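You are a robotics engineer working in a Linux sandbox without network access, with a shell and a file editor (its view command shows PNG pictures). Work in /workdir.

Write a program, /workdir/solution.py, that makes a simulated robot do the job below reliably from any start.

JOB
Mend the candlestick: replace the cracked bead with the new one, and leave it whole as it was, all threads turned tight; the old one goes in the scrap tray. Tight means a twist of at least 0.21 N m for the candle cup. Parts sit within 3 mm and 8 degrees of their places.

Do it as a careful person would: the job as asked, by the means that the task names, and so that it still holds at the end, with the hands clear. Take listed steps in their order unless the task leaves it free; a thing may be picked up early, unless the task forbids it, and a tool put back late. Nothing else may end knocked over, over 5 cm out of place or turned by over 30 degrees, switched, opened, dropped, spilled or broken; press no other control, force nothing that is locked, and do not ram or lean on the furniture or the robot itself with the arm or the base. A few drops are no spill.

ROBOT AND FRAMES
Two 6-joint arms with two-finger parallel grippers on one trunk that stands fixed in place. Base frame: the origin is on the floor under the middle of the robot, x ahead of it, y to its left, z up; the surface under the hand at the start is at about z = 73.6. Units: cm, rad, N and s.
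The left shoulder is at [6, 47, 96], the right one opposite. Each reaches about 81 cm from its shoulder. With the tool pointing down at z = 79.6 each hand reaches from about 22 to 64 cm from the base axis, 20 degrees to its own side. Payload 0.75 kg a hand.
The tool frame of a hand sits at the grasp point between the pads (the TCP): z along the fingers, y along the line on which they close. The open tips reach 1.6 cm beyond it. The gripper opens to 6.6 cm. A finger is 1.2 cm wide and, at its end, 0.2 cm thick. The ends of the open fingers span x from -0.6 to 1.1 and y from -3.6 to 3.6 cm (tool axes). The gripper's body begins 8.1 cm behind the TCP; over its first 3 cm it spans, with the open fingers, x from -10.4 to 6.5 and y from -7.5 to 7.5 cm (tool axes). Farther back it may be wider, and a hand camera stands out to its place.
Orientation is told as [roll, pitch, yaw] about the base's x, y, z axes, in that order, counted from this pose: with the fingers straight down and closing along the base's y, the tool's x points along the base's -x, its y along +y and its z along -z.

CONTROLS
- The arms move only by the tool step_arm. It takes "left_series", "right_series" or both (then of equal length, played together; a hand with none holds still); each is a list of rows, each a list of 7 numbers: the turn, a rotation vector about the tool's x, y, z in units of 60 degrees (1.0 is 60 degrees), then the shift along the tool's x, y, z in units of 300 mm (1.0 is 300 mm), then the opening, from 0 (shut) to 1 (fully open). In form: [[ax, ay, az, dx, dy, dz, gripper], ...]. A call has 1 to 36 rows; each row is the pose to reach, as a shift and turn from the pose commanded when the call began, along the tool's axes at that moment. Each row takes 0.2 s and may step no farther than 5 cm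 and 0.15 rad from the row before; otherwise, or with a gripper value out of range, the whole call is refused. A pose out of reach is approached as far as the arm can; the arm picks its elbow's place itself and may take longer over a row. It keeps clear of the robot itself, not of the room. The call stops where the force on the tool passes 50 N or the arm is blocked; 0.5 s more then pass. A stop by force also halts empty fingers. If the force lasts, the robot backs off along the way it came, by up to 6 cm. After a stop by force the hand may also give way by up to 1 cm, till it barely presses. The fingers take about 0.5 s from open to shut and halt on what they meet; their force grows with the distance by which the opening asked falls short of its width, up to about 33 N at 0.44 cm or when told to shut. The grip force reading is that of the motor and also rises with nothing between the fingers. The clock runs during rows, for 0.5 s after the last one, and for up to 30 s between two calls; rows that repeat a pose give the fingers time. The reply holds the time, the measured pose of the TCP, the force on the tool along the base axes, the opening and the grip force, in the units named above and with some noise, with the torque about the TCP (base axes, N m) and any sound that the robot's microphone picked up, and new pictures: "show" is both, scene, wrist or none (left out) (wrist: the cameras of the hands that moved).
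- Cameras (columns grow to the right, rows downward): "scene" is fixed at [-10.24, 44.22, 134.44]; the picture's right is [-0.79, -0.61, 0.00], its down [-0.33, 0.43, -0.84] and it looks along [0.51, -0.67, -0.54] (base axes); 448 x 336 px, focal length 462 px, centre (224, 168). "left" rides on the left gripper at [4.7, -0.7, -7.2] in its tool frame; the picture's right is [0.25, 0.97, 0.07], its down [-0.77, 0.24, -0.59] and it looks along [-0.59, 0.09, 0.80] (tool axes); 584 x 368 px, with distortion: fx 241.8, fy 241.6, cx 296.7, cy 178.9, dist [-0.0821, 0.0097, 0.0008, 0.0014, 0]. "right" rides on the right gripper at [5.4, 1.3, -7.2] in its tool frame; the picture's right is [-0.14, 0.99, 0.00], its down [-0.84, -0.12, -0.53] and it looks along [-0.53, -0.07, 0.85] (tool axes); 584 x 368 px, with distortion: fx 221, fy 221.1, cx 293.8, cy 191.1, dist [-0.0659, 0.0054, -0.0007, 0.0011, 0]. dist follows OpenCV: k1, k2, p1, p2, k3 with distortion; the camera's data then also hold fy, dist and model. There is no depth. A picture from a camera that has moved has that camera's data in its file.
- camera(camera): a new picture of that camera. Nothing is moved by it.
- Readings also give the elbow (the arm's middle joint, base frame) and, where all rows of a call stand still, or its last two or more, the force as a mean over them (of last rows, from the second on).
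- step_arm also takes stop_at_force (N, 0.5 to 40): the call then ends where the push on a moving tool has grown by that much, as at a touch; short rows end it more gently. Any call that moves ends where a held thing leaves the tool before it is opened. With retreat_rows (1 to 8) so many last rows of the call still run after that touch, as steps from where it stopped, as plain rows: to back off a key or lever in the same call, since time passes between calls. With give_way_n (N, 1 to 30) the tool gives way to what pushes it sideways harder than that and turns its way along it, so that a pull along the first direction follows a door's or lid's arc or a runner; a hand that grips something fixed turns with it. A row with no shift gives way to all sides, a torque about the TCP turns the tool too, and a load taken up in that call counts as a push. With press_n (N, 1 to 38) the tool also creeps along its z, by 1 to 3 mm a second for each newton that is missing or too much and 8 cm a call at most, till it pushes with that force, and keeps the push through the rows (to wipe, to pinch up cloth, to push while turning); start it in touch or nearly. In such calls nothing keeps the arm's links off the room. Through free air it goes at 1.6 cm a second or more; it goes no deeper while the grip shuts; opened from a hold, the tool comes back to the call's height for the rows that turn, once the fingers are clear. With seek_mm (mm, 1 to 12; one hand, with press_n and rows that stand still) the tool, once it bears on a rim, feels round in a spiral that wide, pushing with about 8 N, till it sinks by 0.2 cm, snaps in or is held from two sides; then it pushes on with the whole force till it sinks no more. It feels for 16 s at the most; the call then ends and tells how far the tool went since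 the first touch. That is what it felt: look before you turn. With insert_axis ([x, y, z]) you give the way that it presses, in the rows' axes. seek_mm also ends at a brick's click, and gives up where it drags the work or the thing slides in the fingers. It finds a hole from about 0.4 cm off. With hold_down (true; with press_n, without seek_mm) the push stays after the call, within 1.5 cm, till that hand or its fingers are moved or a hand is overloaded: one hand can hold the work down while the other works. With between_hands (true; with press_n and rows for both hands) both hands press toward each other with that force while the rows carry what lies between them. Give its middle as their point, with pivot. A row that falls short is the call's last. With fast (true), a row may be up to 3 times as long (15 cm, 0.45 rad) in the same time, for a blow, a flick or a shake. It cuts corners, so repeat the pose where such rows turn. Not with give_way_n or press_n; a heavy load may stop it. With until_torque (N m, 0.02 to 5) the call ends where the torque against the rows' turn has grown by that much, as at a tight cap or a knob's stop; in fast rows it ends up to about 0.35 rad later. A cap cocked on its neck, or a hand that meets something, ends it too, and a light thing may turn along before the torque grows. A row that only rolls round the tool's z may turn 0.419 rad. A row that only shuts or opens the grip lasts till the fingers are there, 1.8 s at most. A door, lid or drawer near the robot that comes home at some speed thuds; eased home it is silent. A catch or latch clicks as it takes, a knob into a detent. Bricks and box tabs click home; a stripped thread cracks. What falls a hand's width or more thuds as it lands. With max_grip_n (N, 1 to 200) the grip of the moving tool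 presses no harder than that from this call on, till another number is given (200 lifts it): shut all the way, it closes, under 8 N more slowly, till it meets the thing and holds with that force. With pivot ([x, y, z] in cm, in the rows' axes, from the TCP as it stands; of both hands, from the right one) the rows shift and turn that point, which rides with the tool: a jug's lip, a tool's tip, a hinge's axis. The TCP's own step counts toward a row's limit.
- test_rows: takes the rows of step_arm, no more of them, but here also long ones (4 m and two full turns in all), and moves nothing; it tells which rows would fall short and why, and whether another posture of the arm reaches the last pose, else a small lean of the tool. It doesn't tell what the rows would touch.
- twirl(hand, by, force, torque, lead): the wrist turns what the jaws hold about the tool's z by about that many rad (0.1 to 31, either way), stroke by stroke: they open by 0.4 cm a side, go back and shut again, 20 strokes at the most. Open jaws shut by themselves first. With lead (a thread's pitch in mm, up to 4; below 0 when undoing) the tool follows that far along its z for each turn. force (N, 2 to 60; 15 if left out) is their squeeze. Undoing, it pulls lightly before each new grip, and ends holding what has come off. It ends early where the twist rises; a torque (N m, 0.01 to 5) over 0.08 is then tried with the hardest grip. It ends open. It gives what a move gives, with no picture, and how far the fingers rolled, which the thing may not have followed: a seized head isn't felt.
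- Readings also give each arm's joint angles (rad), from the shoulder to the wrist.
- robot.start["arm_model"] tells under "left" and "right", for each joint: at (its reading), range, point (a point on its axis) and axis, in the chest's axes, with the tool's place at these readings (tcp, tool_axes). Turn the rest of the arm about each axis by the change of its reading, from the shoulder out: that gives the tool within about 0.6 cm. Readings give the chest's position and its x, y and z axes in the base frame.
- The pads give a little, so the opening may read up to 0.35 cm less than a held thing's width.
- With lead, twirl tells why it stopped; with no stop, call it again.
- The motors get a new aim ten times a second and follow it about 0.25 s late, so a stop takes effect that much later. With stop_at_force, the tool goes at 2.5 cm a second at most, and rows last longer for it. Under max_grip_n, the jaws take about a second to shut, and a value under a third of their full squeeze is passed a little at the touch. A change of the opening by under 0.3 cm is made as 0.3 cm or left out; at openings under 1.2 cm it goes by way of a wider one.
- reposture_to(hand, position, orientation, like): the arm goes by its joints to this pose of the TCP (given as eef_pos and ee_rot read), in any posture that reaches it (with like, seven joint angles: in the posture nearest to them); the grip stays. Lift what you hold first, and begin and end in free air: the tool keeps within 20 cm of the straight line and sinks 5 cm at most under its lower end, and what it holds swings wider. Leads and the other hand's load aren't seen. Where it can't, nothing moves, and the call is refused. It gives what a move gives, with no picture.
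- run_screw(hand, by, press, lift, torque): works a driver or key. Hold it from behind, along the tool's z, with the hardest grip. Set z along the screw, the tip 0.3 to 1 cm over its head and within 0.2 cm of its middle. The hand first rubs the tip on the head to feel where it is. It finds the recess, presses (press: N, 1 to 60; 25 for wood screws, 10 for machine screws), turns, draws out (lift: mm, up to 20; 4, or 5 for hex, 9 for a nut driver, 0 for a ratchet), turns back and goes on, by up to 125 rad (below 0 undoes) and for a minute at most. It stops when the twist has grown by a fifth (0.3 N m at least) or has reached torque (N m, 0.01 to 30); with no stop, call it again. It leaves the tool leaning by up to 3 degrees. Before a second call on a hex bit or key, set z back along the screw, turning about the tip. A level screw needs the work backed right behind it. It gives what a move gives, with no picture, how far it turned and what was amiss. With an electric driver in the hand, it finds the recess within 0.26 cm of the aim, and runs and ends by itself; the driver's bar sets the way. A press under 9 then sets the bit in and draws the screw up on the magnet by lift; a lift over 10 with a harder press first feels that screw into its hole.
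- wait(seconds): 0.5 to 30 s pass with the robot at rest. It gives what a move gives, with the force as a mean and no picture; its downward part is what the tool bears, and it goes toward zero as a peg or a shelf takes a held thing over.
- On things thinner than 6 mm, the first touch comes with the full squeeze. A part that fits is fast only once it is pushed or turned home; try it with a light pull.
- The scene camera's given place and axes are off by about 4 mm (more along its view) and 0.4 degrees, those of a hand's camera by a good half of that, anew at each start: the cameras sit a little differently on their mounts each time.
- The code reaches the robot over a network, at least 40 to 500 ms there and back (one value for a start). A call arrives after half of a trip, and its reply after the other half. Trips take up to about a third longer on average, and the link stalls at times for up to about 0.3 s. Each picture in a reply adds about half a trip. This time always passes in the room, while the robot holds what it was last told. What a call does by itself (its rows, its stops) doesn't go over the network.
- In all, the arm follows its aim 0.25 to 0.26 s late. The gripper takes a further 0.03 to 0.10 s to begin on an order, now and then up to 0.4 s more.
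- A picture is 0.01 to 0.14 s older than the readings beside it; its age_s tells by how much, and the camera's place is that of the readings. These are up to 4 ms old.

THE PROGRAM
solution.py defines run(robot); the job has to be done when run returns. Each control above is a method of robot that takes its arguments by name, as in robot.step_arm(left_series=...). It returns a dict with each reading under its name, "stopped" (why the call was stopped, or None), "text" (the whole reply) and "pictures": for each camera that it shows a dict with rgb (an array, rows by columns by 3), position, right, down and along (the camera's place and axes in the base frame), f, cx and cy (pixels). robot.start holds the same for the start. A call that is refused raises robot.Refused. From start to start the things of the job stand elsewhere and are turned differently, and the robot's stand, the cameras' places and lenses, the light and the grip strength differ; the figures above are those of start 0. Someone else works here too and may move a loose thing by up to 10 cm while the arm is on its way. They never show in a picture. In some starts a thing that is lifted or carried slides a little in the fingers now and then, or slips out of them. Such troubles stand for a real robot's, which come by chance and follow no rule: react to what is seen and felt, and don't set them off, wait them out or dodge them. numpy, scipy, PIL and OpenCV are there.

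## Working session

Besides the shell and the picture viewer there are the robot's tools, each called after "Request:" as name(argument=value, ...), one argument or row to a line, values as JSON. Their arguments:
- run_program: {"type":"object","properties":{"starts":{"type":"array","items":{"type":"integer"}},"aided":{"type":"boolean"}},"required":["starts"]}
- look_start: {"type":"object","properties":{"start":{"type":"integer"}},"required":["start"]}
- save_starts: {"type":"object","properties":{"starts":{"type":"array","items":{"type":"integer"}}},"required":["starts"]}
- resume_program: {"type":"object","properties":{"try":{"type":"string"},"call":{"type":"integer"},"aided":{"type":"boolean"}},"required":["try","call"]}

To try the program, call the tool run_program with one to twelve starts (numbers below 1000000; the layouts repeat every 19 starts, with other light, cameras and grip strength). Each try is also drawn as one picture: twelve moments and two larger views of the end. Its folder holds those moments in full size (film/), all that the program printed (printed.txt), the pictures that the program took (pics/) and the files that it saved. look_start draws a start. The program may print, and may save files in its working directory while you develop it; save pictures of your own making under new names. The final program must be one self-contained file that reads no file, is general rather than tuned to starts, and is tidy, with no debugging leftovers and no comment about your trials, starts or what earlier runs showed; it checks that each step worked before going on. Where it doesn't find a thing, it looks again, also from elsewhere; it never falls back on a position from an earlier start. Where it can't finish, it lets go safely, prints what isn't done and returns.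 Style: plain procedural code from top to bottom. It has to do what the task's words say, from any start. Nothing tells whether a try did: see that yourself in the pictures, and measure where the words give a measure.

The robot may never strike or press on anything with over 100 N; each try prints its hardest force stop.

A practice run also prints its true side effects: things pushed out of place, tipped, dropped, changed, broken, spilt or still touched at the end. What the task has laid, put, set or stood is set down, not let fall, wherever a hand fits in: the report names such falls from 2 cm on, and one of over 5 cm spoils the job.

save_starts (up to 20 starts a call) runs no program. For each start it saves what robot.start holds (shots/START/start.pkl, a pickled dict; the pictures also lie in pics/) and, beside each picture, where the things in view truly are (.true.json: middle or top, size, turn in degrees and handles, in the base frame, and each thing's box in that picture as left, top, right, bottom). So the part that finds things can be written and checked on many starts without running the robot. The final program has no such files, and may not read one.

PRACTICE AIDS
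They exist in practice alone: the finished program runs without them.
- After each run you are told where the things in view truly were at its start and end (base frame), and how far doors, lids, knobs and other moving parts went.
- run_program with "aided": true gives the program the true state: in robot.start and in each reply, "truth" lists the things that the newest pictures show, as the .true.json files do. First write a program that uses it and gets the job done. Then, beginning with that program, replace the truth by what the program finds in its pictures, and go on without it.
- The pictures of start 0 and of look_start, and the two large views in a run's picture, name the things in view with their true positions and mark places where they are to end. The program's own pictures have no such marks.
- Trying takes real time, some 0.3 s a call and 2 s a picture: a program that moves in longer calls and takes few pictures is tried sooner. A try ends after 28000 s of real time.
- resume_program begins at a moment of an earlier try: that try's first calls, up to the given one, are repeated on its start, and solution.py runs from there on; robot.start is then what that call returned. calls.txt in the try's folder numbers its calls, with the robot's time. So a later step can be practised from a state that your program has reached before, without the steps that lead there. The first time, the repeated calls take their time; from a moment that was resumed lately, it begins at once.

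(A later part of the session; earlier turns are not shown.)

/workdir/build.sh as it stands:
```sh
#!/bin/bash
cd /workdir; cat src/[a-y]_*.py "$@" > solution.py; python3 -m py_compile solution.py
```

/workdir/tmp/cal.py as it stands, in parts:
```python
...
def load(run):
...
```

View /workdir/runs/043_start2041/film.png

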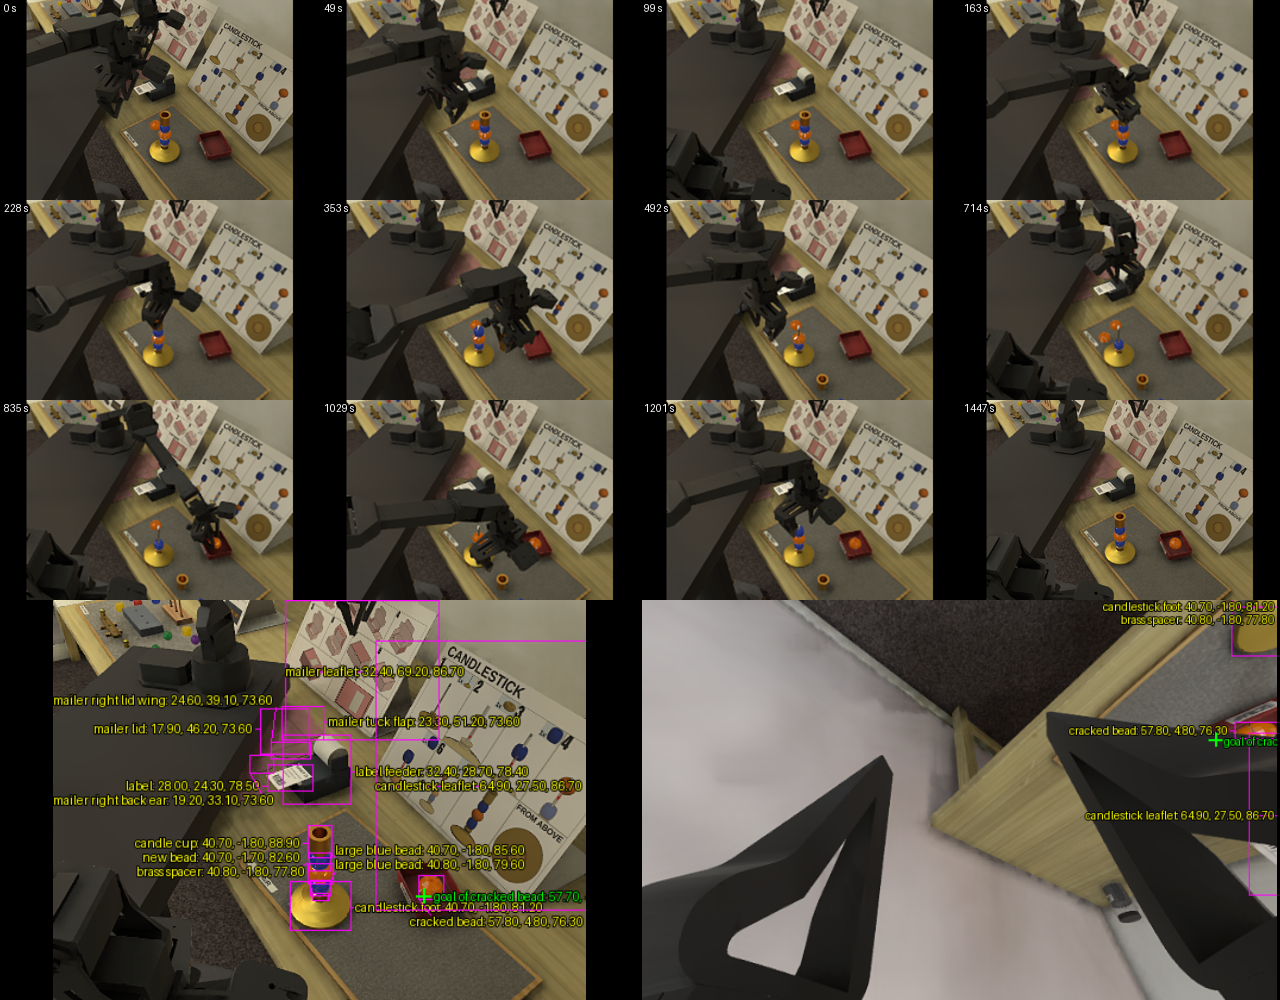

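```bash
cd /workdir && cat > exp/probe.py <<'E'


def run(robot):
    print(robot.start['text'])
    for c in ('scene','right'):
        robot.camera(camera=c)
E
./build.sh exp/probe.py; sed -n 1040,1140p solution.py; ls runs/043_start2041/pics | grep png | tail -42 | tr '\n' ' '; sed -n 520,540p runs/043_start2041/calls.txt
```

```text
        if step:
            move(hand, thing["at"] - tool @ HOLD + height * UP, tool, step)
    settle(hand, thing["at"] - tool @ HOLD, tool)
    for _ in range(3):
        if push(hand) > 4:  # fingertips that bear on the felt would drag the board along
            move(hand, pose(hand)[0] + 0.15 * UP, tool, 0.2)
    take_hold(hand, name, thing)
    world["tried"].clear()
    rise(hand, 3.0, 0.6)


def set_down(hand, centre, tool):
    """Stand the carried part on the felt or in the tray, once the place is seen and felt to be free.
    A part that touches down too high at two places is taken to hang that much lower in the fingers."""
    load, tray = arms[hand]["load"], in_tray(centre)
    travel(hand, *aim_load(hand, centre + 11 * UP, tool))
    view, name = look(hand), load["name"]
    pixels = project(view, centre - size(name, "half") * UP + np.array([0.7 * CIRCLE, 1.4 * CIRCLE, 2.1 * CIRCLE]))
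    taken = view["red"] < 0.15 if tray else view["grey"] < 0.5
    if np.mean(sample(taken * view["free"], pixels)) < 0.3:
        move(hand, *aim_load(hand, centre + 3 * UP, tool), 1.0)
        look(hand)
        rest = lower(hand, centre, tool)
        if rest < load["rest"] + 1.0:
            world["loose"][name] = carried(hand)
            return let_go(hand, gap=0.9 if tray else 1.4)
        load["rest"] = rest
    world["room"] = world["room"][norm(world["room"] - centre[:2]) > 5]
    raise RuntimeError(f"the place for the {name} isn't free")


def reach_for_rod(hand, seat, tool):
    """Bring the open fingers down round the rod, to this height over the board."""
    travel(hand, world["stick"]["at"] + (world["height"] - 1) * UP, tool)
    for height in (seat + 4.0, seat + 0.5):
        move(hand, see_stick(look(hand)) + height * UP - tool @ HOLD, tool, 0.5)
    settle(hand, see_stick(look(hand)) + seat * UP - tool @ HOLD, tool)


def draw_nearer(hand, whole):
    """Lift the candlestick by its cup or by the rod's tip, and stand it where the hand reaches it from above."""
    require(not whole or world["undone"] < 20, "the candlestick stands too far off, with its cup loose")
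    at = world["stick"]["at"]
    tool = stance(hand, at, 0, 18)
    reach_for_rod(hand, size("cup", "seat") - (0 if whole else 0.55), tool)
    require(set_grip(hand, 0) > (2.0 if whole else 0.1), "the fingers didn't close on the candlestick")
    goal = pose(hand)[0] - (distance(hand, at) - REACH + 1.3) * outward(hand, at)
    rise(hand, 2.4)
    for height in np.arange(2.4, -1.5, -0.3):
        move(hand, goal + height * UP, tool, 0.2)
        if push(hand) > 3 and pose(hand)[0][2] < goal[2] + 0.6:
            break
    let_go(hand)


def lift_off(hand, name):
    """Take the part between the open fingers and draw it up off the rod."""
    stick = see_stick(look(hand))
    thing = part(name, stick + world["scale"] * world["stick"]["parts"][-1][1] * UP)
    take_hold(hand, name, thing)
    set_stack(PARTS[name]["level"] - 1)
    tool, clear = pose(hand)[1], on_rod(name)[1]
    for _ in range(10):
        height = carried(hand)["at"][2]
        if height > clear[2]:
            return
        move(hand, *aim_load(hand, np.r_[clear[:2], height + 1.6], tool), 0.2)
        foot = fit([look(hand)], world["stick"], (0.3, 2.0, 0.003))
        if foot["match"] > 0.4 and foot["at"][2] > stick[2] + 0.6:
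            break
    lower(hand, thing["at"], tool)
    set_stack(PARTS[name]["level"])
    let_go(hand)
    raise RuntimeError(f"the {name} doesn't come off the rod")


def thread(hand, tool):
    """Guide the carried part's hole over the rod's tip, and let the part down on its seat."""
    name = arms[hand]["load"]["name"]
    tip = (world["scale"] * ROD_TOP + size(name, "half")) * UP
    tool = turn(np.cross(tool @ arms[hand]["load"]["axis"], UP)) @ tool
    travel(hand, *aim_load(hand, world["stick"]["at"] + tip + 3.5 * UP, tool))
    for nudge in [0 * UP, *(0.22 * CIRCLE[[0, 36, 18, 54]] @ tool.T * [1, 1, 0])]:
        touches = 0
        for _ in range(14):
            goal = see_stick(look(hand)) + tip + nudge
            gap = carried(hand)["at"] - goal
            if gap[2] < -0.45 and norm(gap[:2]) < 0.6:
                rest = lower(hand, np.r_[carried(hand)["at"][:2], on_rod(name)[0][2]], tool)
                if rest < 0.7:
                    set_stack(PARTS[name]["level"])
                    return
                break
            touches += push(hand) > 5
            if touches > 2:
                break
            sink = max(gap[2] / 2, 0.5) if norm(gap[:2]) < 0.15 or gap[2] > 1.2 else 0.0
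            move(hand, *aim_load(hand, goal + (gap[2] - sink) * UP, tool), 0.25)
        rise(hand, goal[2] + 1.2 - carried(hand)["at"][2])
    raise RuntimeError(f"the {name} doesn't go on the rod")

541_right.png 543_right.png 545_right.png 547_right.png 556_right.png 558_right.png 560_right.png 563_right.png 566_right.png 569_right.png 571_right.png 573_right.png 575_right.png 581_right.png 585_right.png 587_right.png 596_right.png 598_right.png 601_right.png 604_right.png 608_right.png 610_right.png 612_right.png 614_right.png 616_right.png 622_right.png 624_right.png 626_right.png 628_right.png 630_right.png 637_right.png 639_right.png 641_right.png 644_right.png 649_right.png 665_right.png 681_right.png 690_right.png 699_right.png 713_right.png 723_right.png 744_right.png 520 1138.0 s step_arm
521 1139.2 s step_arm
522 1141.0 s step_arm
523 1141.8 s step_arm
524 1143.9 s step_arm
525 1151.5 s step_arm
526 1153.3 s step_arm
527 1154.1 s step_arm
528 1156.4 s step_arm
529 1157.2 s step_arm
530 1160.4 s step_arm
531 1162.8 s step_arm
532 1164.6 s step_arm
533 1165.8 s step_arm
534 1168.4 s step_arm
535 1172.2 s step_arm
536 1174.7 s step_arm
537 1179.7 s step_arm
538 1180.5 s step_arm
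539 1183.2 s step_arm
540 1183.9 s step_arm
```

Request:
resume_program(
  try="043_start2041",
  call=526,
)

```text
start 2041: the program ran to its end; ended at 1154 s after 2 calls; force stops 1, the hardest at 50 N; side effects: stick cup is still touched; picture: runs/044_start2041/film.png
truly, at the start (base frame, cm): candlestick foot middle [42.0, -0.8, 81.2], turned -69.0 degrees; brass spacer middle [42.0, -0.8, 77.8], turned -69.0 degrees; large blue bead middle [42.0, -0.8, 79.6], turned -69.0 degrees; new bead middle [36.7, 8.3, 75.9], turned -37.0 degrees; large blue bead middle [42.0, -0.8, 85.6], turned -69.0 degrees; candle cup middle [42.0, -0.8, 88.9], turned -69.0 degrees; cracked bead middle [42.0, -0.8, 82.6], turned -69.0 degrees; scrap tray top [57.6, 4.6, 74.7], turned -61.0 degrees; label middle [28.0, 24.3, 78.5], turned -45.0 degrees; label feeder middle [32.4, 28.7, 78.4], turned -45.0 degrees; mailer right inner wall middle [18.0, 23.1, 73.6], turned to -0.0 degrees (shut 90.0, open 0.0); repair board middle [49.7, -1.5, 73.9], turned -40.0 degrees; mailer right wall top middle [16.1, 25.2, 73.6], turned to -0.0 degrees (shut 90.0, open 0.0); mailer right outer wall middle [14.1, 27.4, 73.6], turned to -0.0 degrees (shut 90.0, open 0.0); mailer right back ear middle [19.2, 33.1, 73.6], turned to 0.0 degrees (shut 90.0, open 0.0); scrap tray middle [57.6, 4.6, 75.6], turned -61.0 degrees
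truly, at the end (base frame, cm): candlestick foot middle [40.7, -2.8, 81.2], turned -69.0 degrees; brass spacer middle [40.7, -2.8, 77.8], turned -68.0 degrees; large blue bead middle [40.7, -2.8, 79.6], turned -69.0 degrees; new bead middle [40.7, -2.8, 82.6], turned -19.0 degrees; large blue bead middle [40.7, -2.8, 85.6], turned 51.0 degrees; candle cup middle [50.1, -12.4, 85.3], turned -36.0 degrees; cracked bead middle [57.7, 4.8, 76.3], turned 113.0 degrees; scrap tray top [57.7, 4.7, 74.7], turned -61.0 degrees; repair board middle [49.8, -1.5, 73.9], turned -40.0 degrees; scrap tray middle [57.7, 4.7, 75.6], turned -61.0 degrees; label feeder middle [32.4, 28.7, 78.4], turned -45.0 degrees; label middle [28.0, 24.3, 78.5], turned -45.0 degrees; mailer right lid wing middle [24.6, 39.1, 73.6], turned to 0.0 degrees (shut 90.0, open 0.0); mailer tuck flap middle [23.3, 51.2, 73.6], turned to -0.0 degrees (shut 90.0, open 0.0); mailer leaflet middle [32.4, 69.2, 86.7], turned -45.0 degrees; mailer lid middle [17.9, 46.2, 73.6], turned to -0.0 degrees (shut 90.0, open 0.0)
truly, parts that move: mailer right inner wall turns from 90 (shut) to 0 (open) degrees: -0 at the start, -0 to -0 on the way, -0 at the end; mailer right wall top turns from 90 (shut) to 0 (open) degrees: -0 at the start, -0 to -0 on the way, -0 at the end; mailer right outer wall turns from 90 (shut) to 0 (open) degrees: -0 at the start, -0 to -0 on the way, -0 at the end; mailer right back ear turns from 90 (shut) to 0 (open) degrees: 0 at the start, 0 to 0 on the way, 0 at the end; mailer right lid wing turns from 90 (shut) to 0 (open) degrees: 0 at the start, 0 to 0 on the way, 0 at the end; mailer tuck flap turns from 90 (shut) to 0 (open) degrees: -0 at the start, -0 to -0 on the way, -0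 at the end; mailer lid turns from 90 (shut) to 0 (open) degrees: -0 at the start, -0 to -0 on the way, -0 at the end
clock: 1153.3
left_eef_pos: [37.59, 42.43, 103.7]
left_ee_rot: [-0.03, -0.007, -0.174]
left_contact_force: [1.4, -0.7, -1.0]
left_torque: [0.01, 0.1, 0.0]
left_width: 6.6
left_finger_force: 0.1
left_joint angles: [0.126, -0.133, 0.0, 1.799, 0.03, 1.471, -0.052]
left_elbow: [7.9, 46.81, 126.49]
right_eef_pos: [50.04, -12.52, 88.24]
right_ee_rot: [-0.002, -0.161, -0.851]
right_contact_force: [1.7, 1.4, 1.5]
right_torque: [-0.1, 0.07, -0.02]
right_width: 2.86
right_finger_force: 31.5
right_joint angles: [0.721, 0.831, 0.0, 0.871, -0.161, 1.445, 1.593]
right_elbow: [25.59, -29.7, 111.8]
right joints allow a turn about the tool's z of: [1.396, -4.538]
chest position: [0.0, 0.0, 96.0]
chest axes: [[1.0, 0.0, 0.0], [0.0, 1.0, 0.0], [0.0, 0.0, 1.0]]
stops so far: 1, the hardest at 50 N
```

Request:
resume_program(
  try="043_start2041",
  call=524,
)

```text
start 2041: the program ran to its end; ended at 1144 s after 2 calls; force stops 1, the hardest at 50 N; side effects: stick cup is still touched; picture: runs/045_start2041/film.png
truly, at the start (base frame, cm): candlestick foot middle [42.0, -0.8, 81.2], turned -69.0 degrees; brass spacer middle [42.0, -0.8, 77.8], turned -69.0 degrees; large blue bead middle [42.0, -0.8, 79.6], turned -69.0 degrees; new bead middle [36.7, 8.3, 75.9], turned -37.0 degrees; large blue bead middle [42.0, -0.8, 85.6], turned -69.0 degrees; candle cup middle [42.0, -0.8, 88.9], turned -69.0 degrees; cracked bead middle [42.0, -0.8, 82.6], turned -69.0 degrees; scrap tray top [57.6, 4.6, 74.7], turned -61.0 degrees; label middle [28.0, 24.3, 78.5], turned -45.0 degrees; label feeder middle [32.4, 28.7, 78.4], turned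 -45.0 degrees; mailer right inner wall middle [18.0, 23.1, 73.6], turned to -0.0 degrees (shut 90.0, open 0.0); repair board middle [49.7, -1.5, 73.9], turned -40.0 degrees; mailer right wall top middle [16.1, 25.2, 73.6], turned to -0.0 degrees (shut 90.0, open 0.0); mailer right outer wall middle [14.1, 27.4, 73.6], turned to -0.0 degrees (shut 90.0, open 0.0); mailer right back ear middle [19.2, 33.1, 73.6], turned to 0.0 degrees (shut 90.0, open 0.0); scrap tray middle [57.6, 4.6, 75.6], turned -61.0 degrees
truly, at the end (base frame, cm): candlestick foot middle [40.7, -2.8, 81.2], turned -69.0 degrees; brass spacer middle [40.7, -2.8, 77.8], turned -68.0 degrees; large blue bead middle [40.7, -2.8, 79.6], turned -69.0 degrees; new bead middle [40.7, -2.8, 82.6], turned -19.0 degrees; large blue bead middle [40.7, -2.8, 85.6], turned 51.0 degrees; candle cup middle [49.9, -12.4, 76.3], turned -36.0 degrees; cracked bead middle [57.7, 4.8, 76.3], turned 113.0 degrees; scrap tray top [57.7, 4.7, 74.7], turned -61.0 degrees; repair board middle [49.8, -1.5, 73.9], turned -40.0 degrees; scrap tray middle [57.7, 4.7, 75.6], turned -61.0 degrees; label feeder middle [32.4, 28.7, 78.4], turned -45.0 degrees; label middle [28.0, 24.3, 78.5], turned -45.0 degrees; mailer right lid wing middle [24.6, 39.1, 73.6], turned to 0.0 degrees (shut 90.0, open 0.0); mailer tuck flap middle [23.3, 51.2, 73.6], turned to -0.0 degrees (shut 90.0, open 0.0); mailer leaflet middle [32.4, 69.2, 86.7], turned -45.0 degrees; mailer lid middle [17.9, 46.2, 73.6], turned to -0.0 degrees (shut 90.0, open 0.0)
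truly, parts that move: mailer right inner wall turns from 90 (shut) to 0 (open) degrees: -0 at the start, -0 to -0 on the way, -0 at the end; mailer right wall top turns from 90 (shut) to 0 (open) degrees: -0 at the start, -0 to -0 on the way, -0 at the end; mailer right outer wall turns from 90 (shut) to 0 (open) degrees: -0 at the start, -0 to -0 on the way, -0 at the end; mailer right back ear turns from 90 (shut) to 0 (open) degrees: 0 at the start, 0 to 0 on the way, 0 at the end; mailer right lid wing turns from 90 (shut) to 0 (open) degrees: 0 at the start, 0 to 0 on the way, 0 at the end; mailer tuck flap turns from 90 (shut) to 0 (open) degrees: -0 at the start, -0 to -0 on the way, -0 at the end; mailer lid turns from 90 (shut) to 0 (open) degrees: -0 at the start, -0 to -0 on the way, -0 at the end
clock: 1143.9
left_eef_pos: [37.59, 42.43, 103.7]
left_ee_rot: [-0.03, -0.007, -0.174]
left_contact_force: [1.4, -0.7, -1.0]
left_torque: [0.01, 0.1, 0.0]
left_width: 6.6
left_finger_force: 0.1
left_joint angles: [0.126, -0.133, 0.0, 1.799, 0.03, 1.471, -0.052]
left_elbow: [7.9, 46.81, 126.49]
right_eef_pos: [49.85, -12.58, 79.28]
right_ee_rot: [-0.019, -0.168, -0.846]
right_contact_force: [1.0, 0.7, 1.1]
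right_torque: [-0.04, 0.07, -0.03]
right_width: 3.06
right_finger_force: 0.4
right_joint angles: [0.726, 0.939, 0.0, 0.969, -0.175, 1.257, 1.63]
right_elbow: [26.69, -28.6, 108.9]
right joints allow a turn about the tool's z of: [1.396, -4.538]
chest position: [0.0, 0.0, 96.0]
chest axes: [[1.0, 0.0, 0.0], [0.0, 1.0, 0.0], [0.0, 0.0, 1.0]]
stops so far: 1, the hardest at 50 N
stopped in row 7 (right hand): the force on the tool passed its limit at 50 N (the readings are from after the stop); the commanded pose is now the measured one
```

```bash
cd /workdir && sed -n 991,1040p solution.py; ls runs/044_start2041/pics runs/045_start2041/pics | tail -30 | tr '\n' ' '; python3 - <<'E'
import json
for n in (556,558,560,563,566,569,571,573,575,581,585,587):
    j=json.load(open(f'runs/043_start2041/pics/{n}_right.json'));print(n,{k:j[k] for k in j if k in('position','clock','time')})
E
```

```text
# ---------------------------------------------------------------- handling

def pinch(hand, name, measure="radius"):
    width = set_grip(hand, 0)
    require(-0.6 < width - 2 * size(name, measure) < 0.3, f"the fingers didn't close on the {name}")


def take_hold(hand, name, thing):
    """Shut the fingers on the part, and note how it sits in them."""
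    pinch(hand, name, "half" if abs(thing["axis"] @ pose(hand)[1][:, 1]) > 0.7 else "radius")
    tcp, tool = pose(hand)
    arms[hand]["load"] = dict(name=name, at=(thing["at"] - tcp) @ tool * [1, 0, 1], axis=thing["axis"] @ tool, rest=0)
    world["loose"].pop(name, None)
    look(hand)


def let_go(hand, height=4.0, gap=1.4):
    """Ease off, open the fingers and draw them up clear of the part."""
    arm = arms[hand]
    move(hand, *pose(hand))
    arm["load"] = None
    set_grip(hand, world["reply"][hand + "_width"] + gap)
    rise(hand, height, 0.3)
    arm["grip"] = 1.0


def aim_load(hand, centre, tool):
    """The tool pose that brings the middle of the carried part to this place."""
    return centre - tool @ arms[hand]["load"]["at"], tool


def lower(hand, centre, tool):
    """Let the carried part down slowly, till its middle is at this place or something bears it."""
    for _ in range(14):
        height = carried(hand)["at"][2] - centre[2]
        if height < 0.08 or push(hand) > 6:
            break
        move(hand, *aim_load(hand, centre + max(height - 2.0, height / 2 - 0.4) * UP, tool), 0.2)
    return carried(hand)["at"][2] - centre[2]


def pick_up(hand, name, tool):
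    """Close in on a loose part, measuring it again on the way, and lift it."""
    thing = world["loose"][name]
    world["tried"].append(tool)
    travel(hand, thing["at"] - tool @ HOLD + 9 * UP, tool)
    for height, step in ((4.5, 0.8), (0.5, 0.4), (0.0, 0.3), (None, None)):
        thing = fit([without(look(hand), world["stick"], 1)], thing, (0.5, 0.05, 0.003))
        require(thing["match"] > 0.4, f"the {name} isn't where it lay")
        if step:
runs/044_start2041/pics: 586_scene.json 586_scene.png 587_right.json 587_right.png  runs/045_start2041/pics: 584_scene.json 584_scene.png 585_right.json 585_right.png 556 {'position': [30.32, -15.5, 101.46]}
558 {'position': [30.18, -15.47, 101.13]}
560 {'position': [42.21, -17.66, 100.84]}
563 {'position': [53.25, -25.38, 94.45]}
566 {'position': [38.58, -5.26, 101.46]}
569 {'position': [46.27, -7.02, 92.16]}
571 {'position': [46.38, -7.01, 87.49]}
573 {'position': [46.26, -7.05, 83.41]}
575 {'position': [46.4, -6.95, 83.39]}
581 {'position': [46.26, -7.14, 82.9]}
585 {'position': [46.39, -7.21, 94.53]}
587 {'position': [46.47, -7.08, 89.01]}
```

```bash
cd /workdir && python3 -c "
import cv2,numpy as np
P=['runs/043_start2041/pics/575_right.png','runs/043_start2041/pics/581_right.png','runs/045_start2041/pics/585_right.png','runs/045_start2041/pics/584_scene.png']
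im=[cv2.resize(cv2.imread(p),(584,368)) for p in P]
cv2.imwrite('/tmp/chk2041.png',np.vstack([np.hstack(im[:2]),np.hstack(im[2:])]))"; grep -n "^HOLD\|^LEAD" solution.py; sed -n 27,41p solution.py
```

```text
19:HOLD = np.array([0.15, 0.0, 0.55])
20:LEAD = np.array([[-2, -30, -6, -3, -4, -3], [2, 0, 6, 3, 4, 3]]) / 1000
# Solids of revolution: colour and (radius, height) profile in cm, at scale 1.
SHAPES = {
    "foot": ("brass", [(4.95, 0.5), (1.1, 2.0)]),
    "spacer": ("brass", [(1.3, -0.4), (1.3, 0.4)]),
    "blue": ("blue", [(1.0, -1.39), (1.36, -1.14), (1.54, -0.64), (1.6, 0), (1.54, 0.64), (1.36, 1.14), (1.0, 1.39)]),
    "orange": ("orange", [(0.8, -1.6), (1.5, -1.12), (1.98, -0.35), (1.98, 0.35), (1.5, 1.12), (0.8, 1.6)]),
    "cup": ("brass", [(1.1, -2.0), (1.5, -1.55), (1.5, 1.7)]),
    "lip": ("brass", [(1.69, 1.75), (1.69, 1.95)]),
}
PARTS = {
    "cracked bead": dict(shapes=["orange"], seat=8.38, half=1.6, radius=1.98, level=1),
    "new bead": dict(shapes=["orange"], seat=8.38, half=1.6, radius=1.98, level=1),
    "blue bead": dict(shapes=["blue"], seat=11.37, half=1.39, radius=1.6, level=2),
    "cup": dict(shapes=["cup", "lip"], seat=14.76, half=2.0, radius=1.5, level=3),
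}
```

View /tmp/chk2041.png

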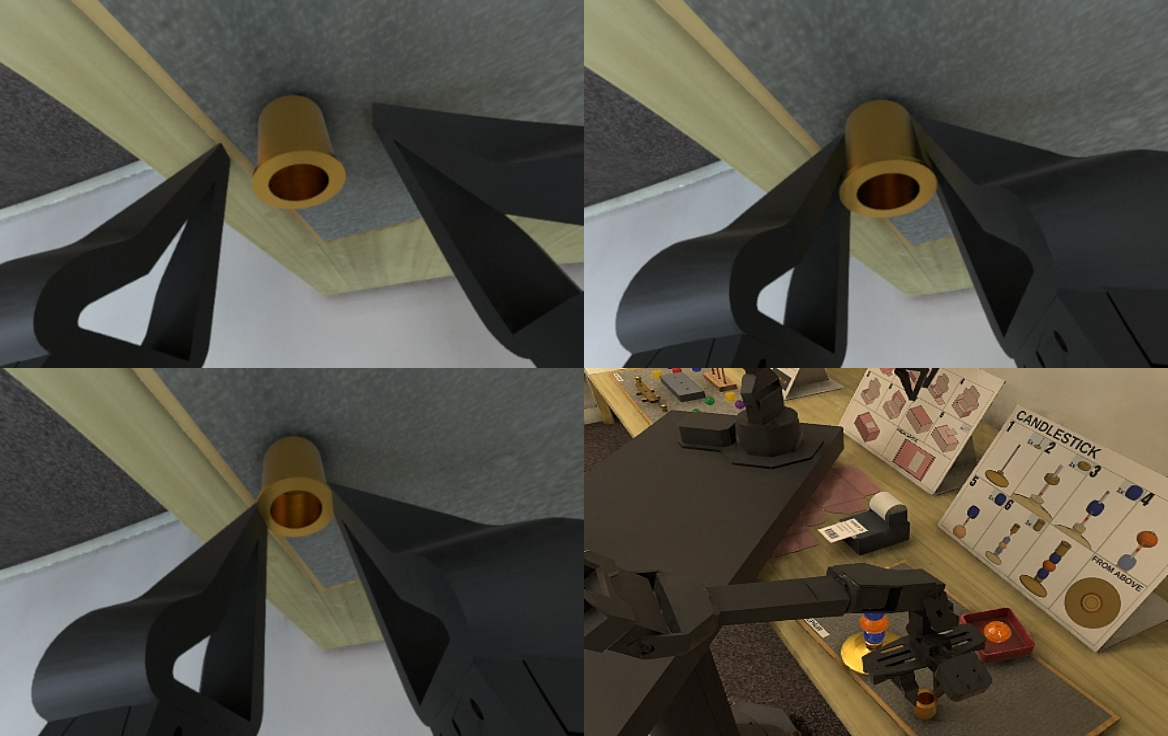

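Request:
resume_program(
  try="043_start2041",
  call=523,
)

```text
start 2041: the program ran to its end; ended at 1142 s after 2 calls; force stops 0; side effects: stick cup is still touched; picture: runs/046_start2041/film.png
truly, at the start (base frame, cm): candlestick foot middle [42.0, -0.8, 81.2], turned -69.0 degrees; brass spacer middle [42.0, -0.8, 77.8], turned -69.0 degrees; large blue bead middle [42.0, -0.8, 79.6], turned -69.0 degrees; new bead middle [36.7, 8.3, 75.9], turned -37.0 degrees; large blue bead middle [42.0, -0.8, 85.6], turned -69.0 degrees; candle cup middle [42.0, -0.8, 88.9], turned -69.0 degrees; cracked bead middle [42.0, -0.8, 82.6], turned -69.0 degrees; scrap tray top [57.6, 4.6, 74.7], turned -61.0 degrees; label middle [28.0, 24.3, 78.5], turned -45.0 degrees; label feeder middle [32.4, 28.7, 78.4], turned -45.0 degrees; mailer right inner wall middle [18.0, 23.1, 73.6], turned to -0.0 degrees (shut 90.0, open 0.0); repair board middle [49.7, -1.5, 73.9], turned -40.0 degrees; mailer right wall top middle [16.1, 25.2, 73.6], turned to -0.0 degrees (shut 90.0, open 0.0); mailer right outer wall middle [14.1, 27.4, 73.6], turned to -0.0 degrees (shut 90.0, open 0.0); mailer right back ear middle [19.2, 33.1, 73.6], turned to 0.0 degrees (shut 90.0, open 0.0); scrap tray middle [57.6, 4.6, 75.6], turned -61.0 degrees
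truly, at the end (base frame, cm): candlestick foot middle [40.6, -2.8, 81.2], turned -69.0 degrees; brass spacer middle [40.7, -2.8, 77.8], turned -68.0 degrees; large blue bead middle [40.7, -2.8, 79.6], turned -69.0 degrees; new bead middle [40.7, -2.8, 82.6], turned -19.0 degrees; large blue bead middle [40.7, -2.8, 85.6], turned 51.0 degrees; candle cup middle [49.8, -12.3, 76.3], turned -39.0 degrees; cracked bead middle [57.7, 4.8, 76.3], turned 113.0 degrees; scrap tray top [57.6, 4.7, 74.7], turned -61.0 degrees; repair board middle [49.7, -1.5, 73.9], turned -40.0 degrees; scrap tray middle [57.6, 4.7, 75.6], turned -61.0 degrees; label feeder middle [32.4, 28.7, 78.4], turned -45.0 degrees; label middle [28.0, 24.3, 78.5], turned -45.0 degrees; mailer right lid wing middle [24.6, 39.1, 73.6], turned to 0.0 degrees (shut 90.0, open 0.0); mailer tuck flap middle [23.3, 51.2, 73.6], turned to -0.0 degrees (shut 90.0, open 0.0); mailer leaflet middle [32.4, 69.2, 86.7], turned -45.0 degrees; mailer lid middle [17.9, 46.2, 73.6], turned to -0.0 degrees (shut 90.0, open 0.0)
truly, parts that move: mailer right inner wall turns from 90 (shut) to 0 (open) degrees: -0 at the start, -0 to -0 on the way, -0 at the end; mailer right wall top turns from 90 (shut) to 0 (open) degrees: -0 at the start, -0 to -0 on the way, -0 at the end; mailer right outer wall turns from 90 (shut) to 0 (open) degrees: -0 at the start, -0 to -0 on the way, -0 at the end; mailer right back ear turns from 90 (shut) to 0 (open) degrees: 0 at the start, 0 to 0 on the way, 0 at the end; mailer right lid wing turns from 90 (shut) to 0 (open) degrees: 0 at the start, 0 to 0 on the way, 0 at the end; mailer tuck flap turns from 90 (shut) to 0 (open) degrees: -0 at the start, -0 to -0 on the way, -0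 at the end; mailer lid turns from 90 (shut) to 0 (open) degrees: -0 at the start, -0 to -0 on the way, -0 at the end
clock: 1141.8
left_eef_pos: [37.58, 42.43, 103.7]
left_ee_rot: [-0.03, -0.007, -0.174]
left_contact_force: [3.2, -0.8, -2.1]
left_mean force: [2.27, -0.4, -0.52]
left_torque: [-0.06, -0.08, 0.01]
left_width: 6.6
left_finger_force: 0.1
left_joint angles: [0.126, -0.133, 0.0, 1.799, 0.03, 1.471, -0.052]
left_elbow: [7.9, 46.79, 126.5]
right_eef_pos: [49.82, -12.47, 76.68]
right_ee_rot: [-0.01, -0.162, -0.85]
right_contact_force: [1.4, 0.8, 5.3]
right_mean force: [1.2, 0.92, 5.43]
right_torque: [-0.06, 0.11, -0.03]
right_width: 2.89
right_finger_force: 32.5
right_joint angles: [0.724, 0.977, 0.0, 0.984, -0.173, 1.196, 1.641]
right_elbow: [27.1, -28.3, 107.79]
right joints allow a turn about the tool's z of: [1.396, -4.712]
chest position: [-0.01, 0.0, 96.0]
chest axes: [[1.0, 0.0, 0.0001], [0.0, 1.0, 0.0], [-0.0001, 0.0, 1.0]]
```

```bash
cd /workdir && ./build.sh && cmp solution.py old/final3.py && cmp solution.py runs/043_start2050/solution.py && echo "FINAL IN PLACE" && tail -5 solution.py
```

```text
FINAL IN PLACE
            left_over.append(title)
            stuck = stuck or step is not scrap
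    if not attempt("get the hands clear", withdraw):
        left_over.append("get the hands clear")
    print(f"Not done: {', '.join(left_over)}." if left_over else "The candlestick is mended.")
```

View /workdir/runs/043_start2042/film.png

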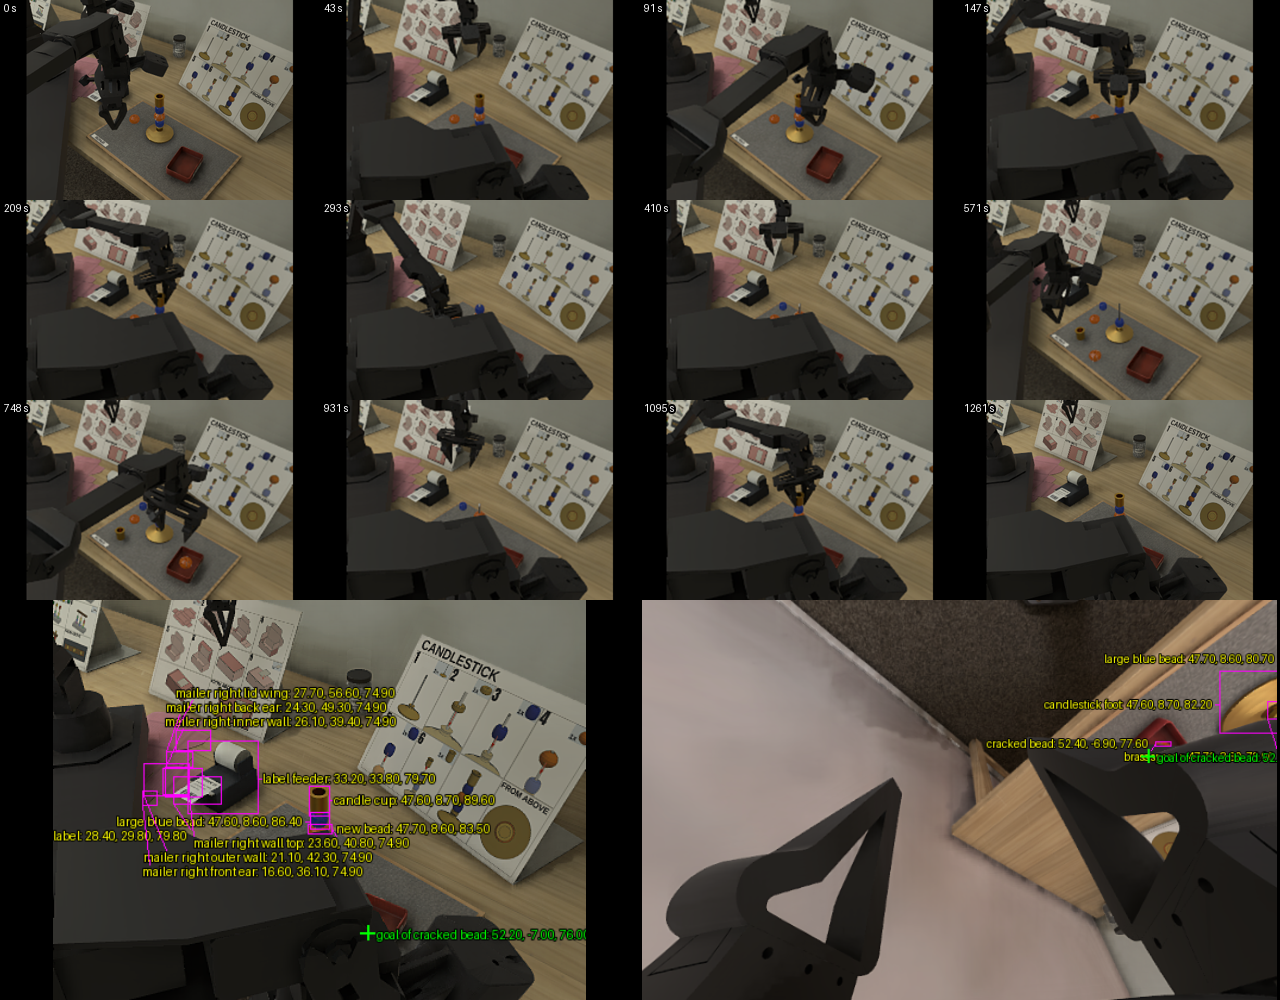

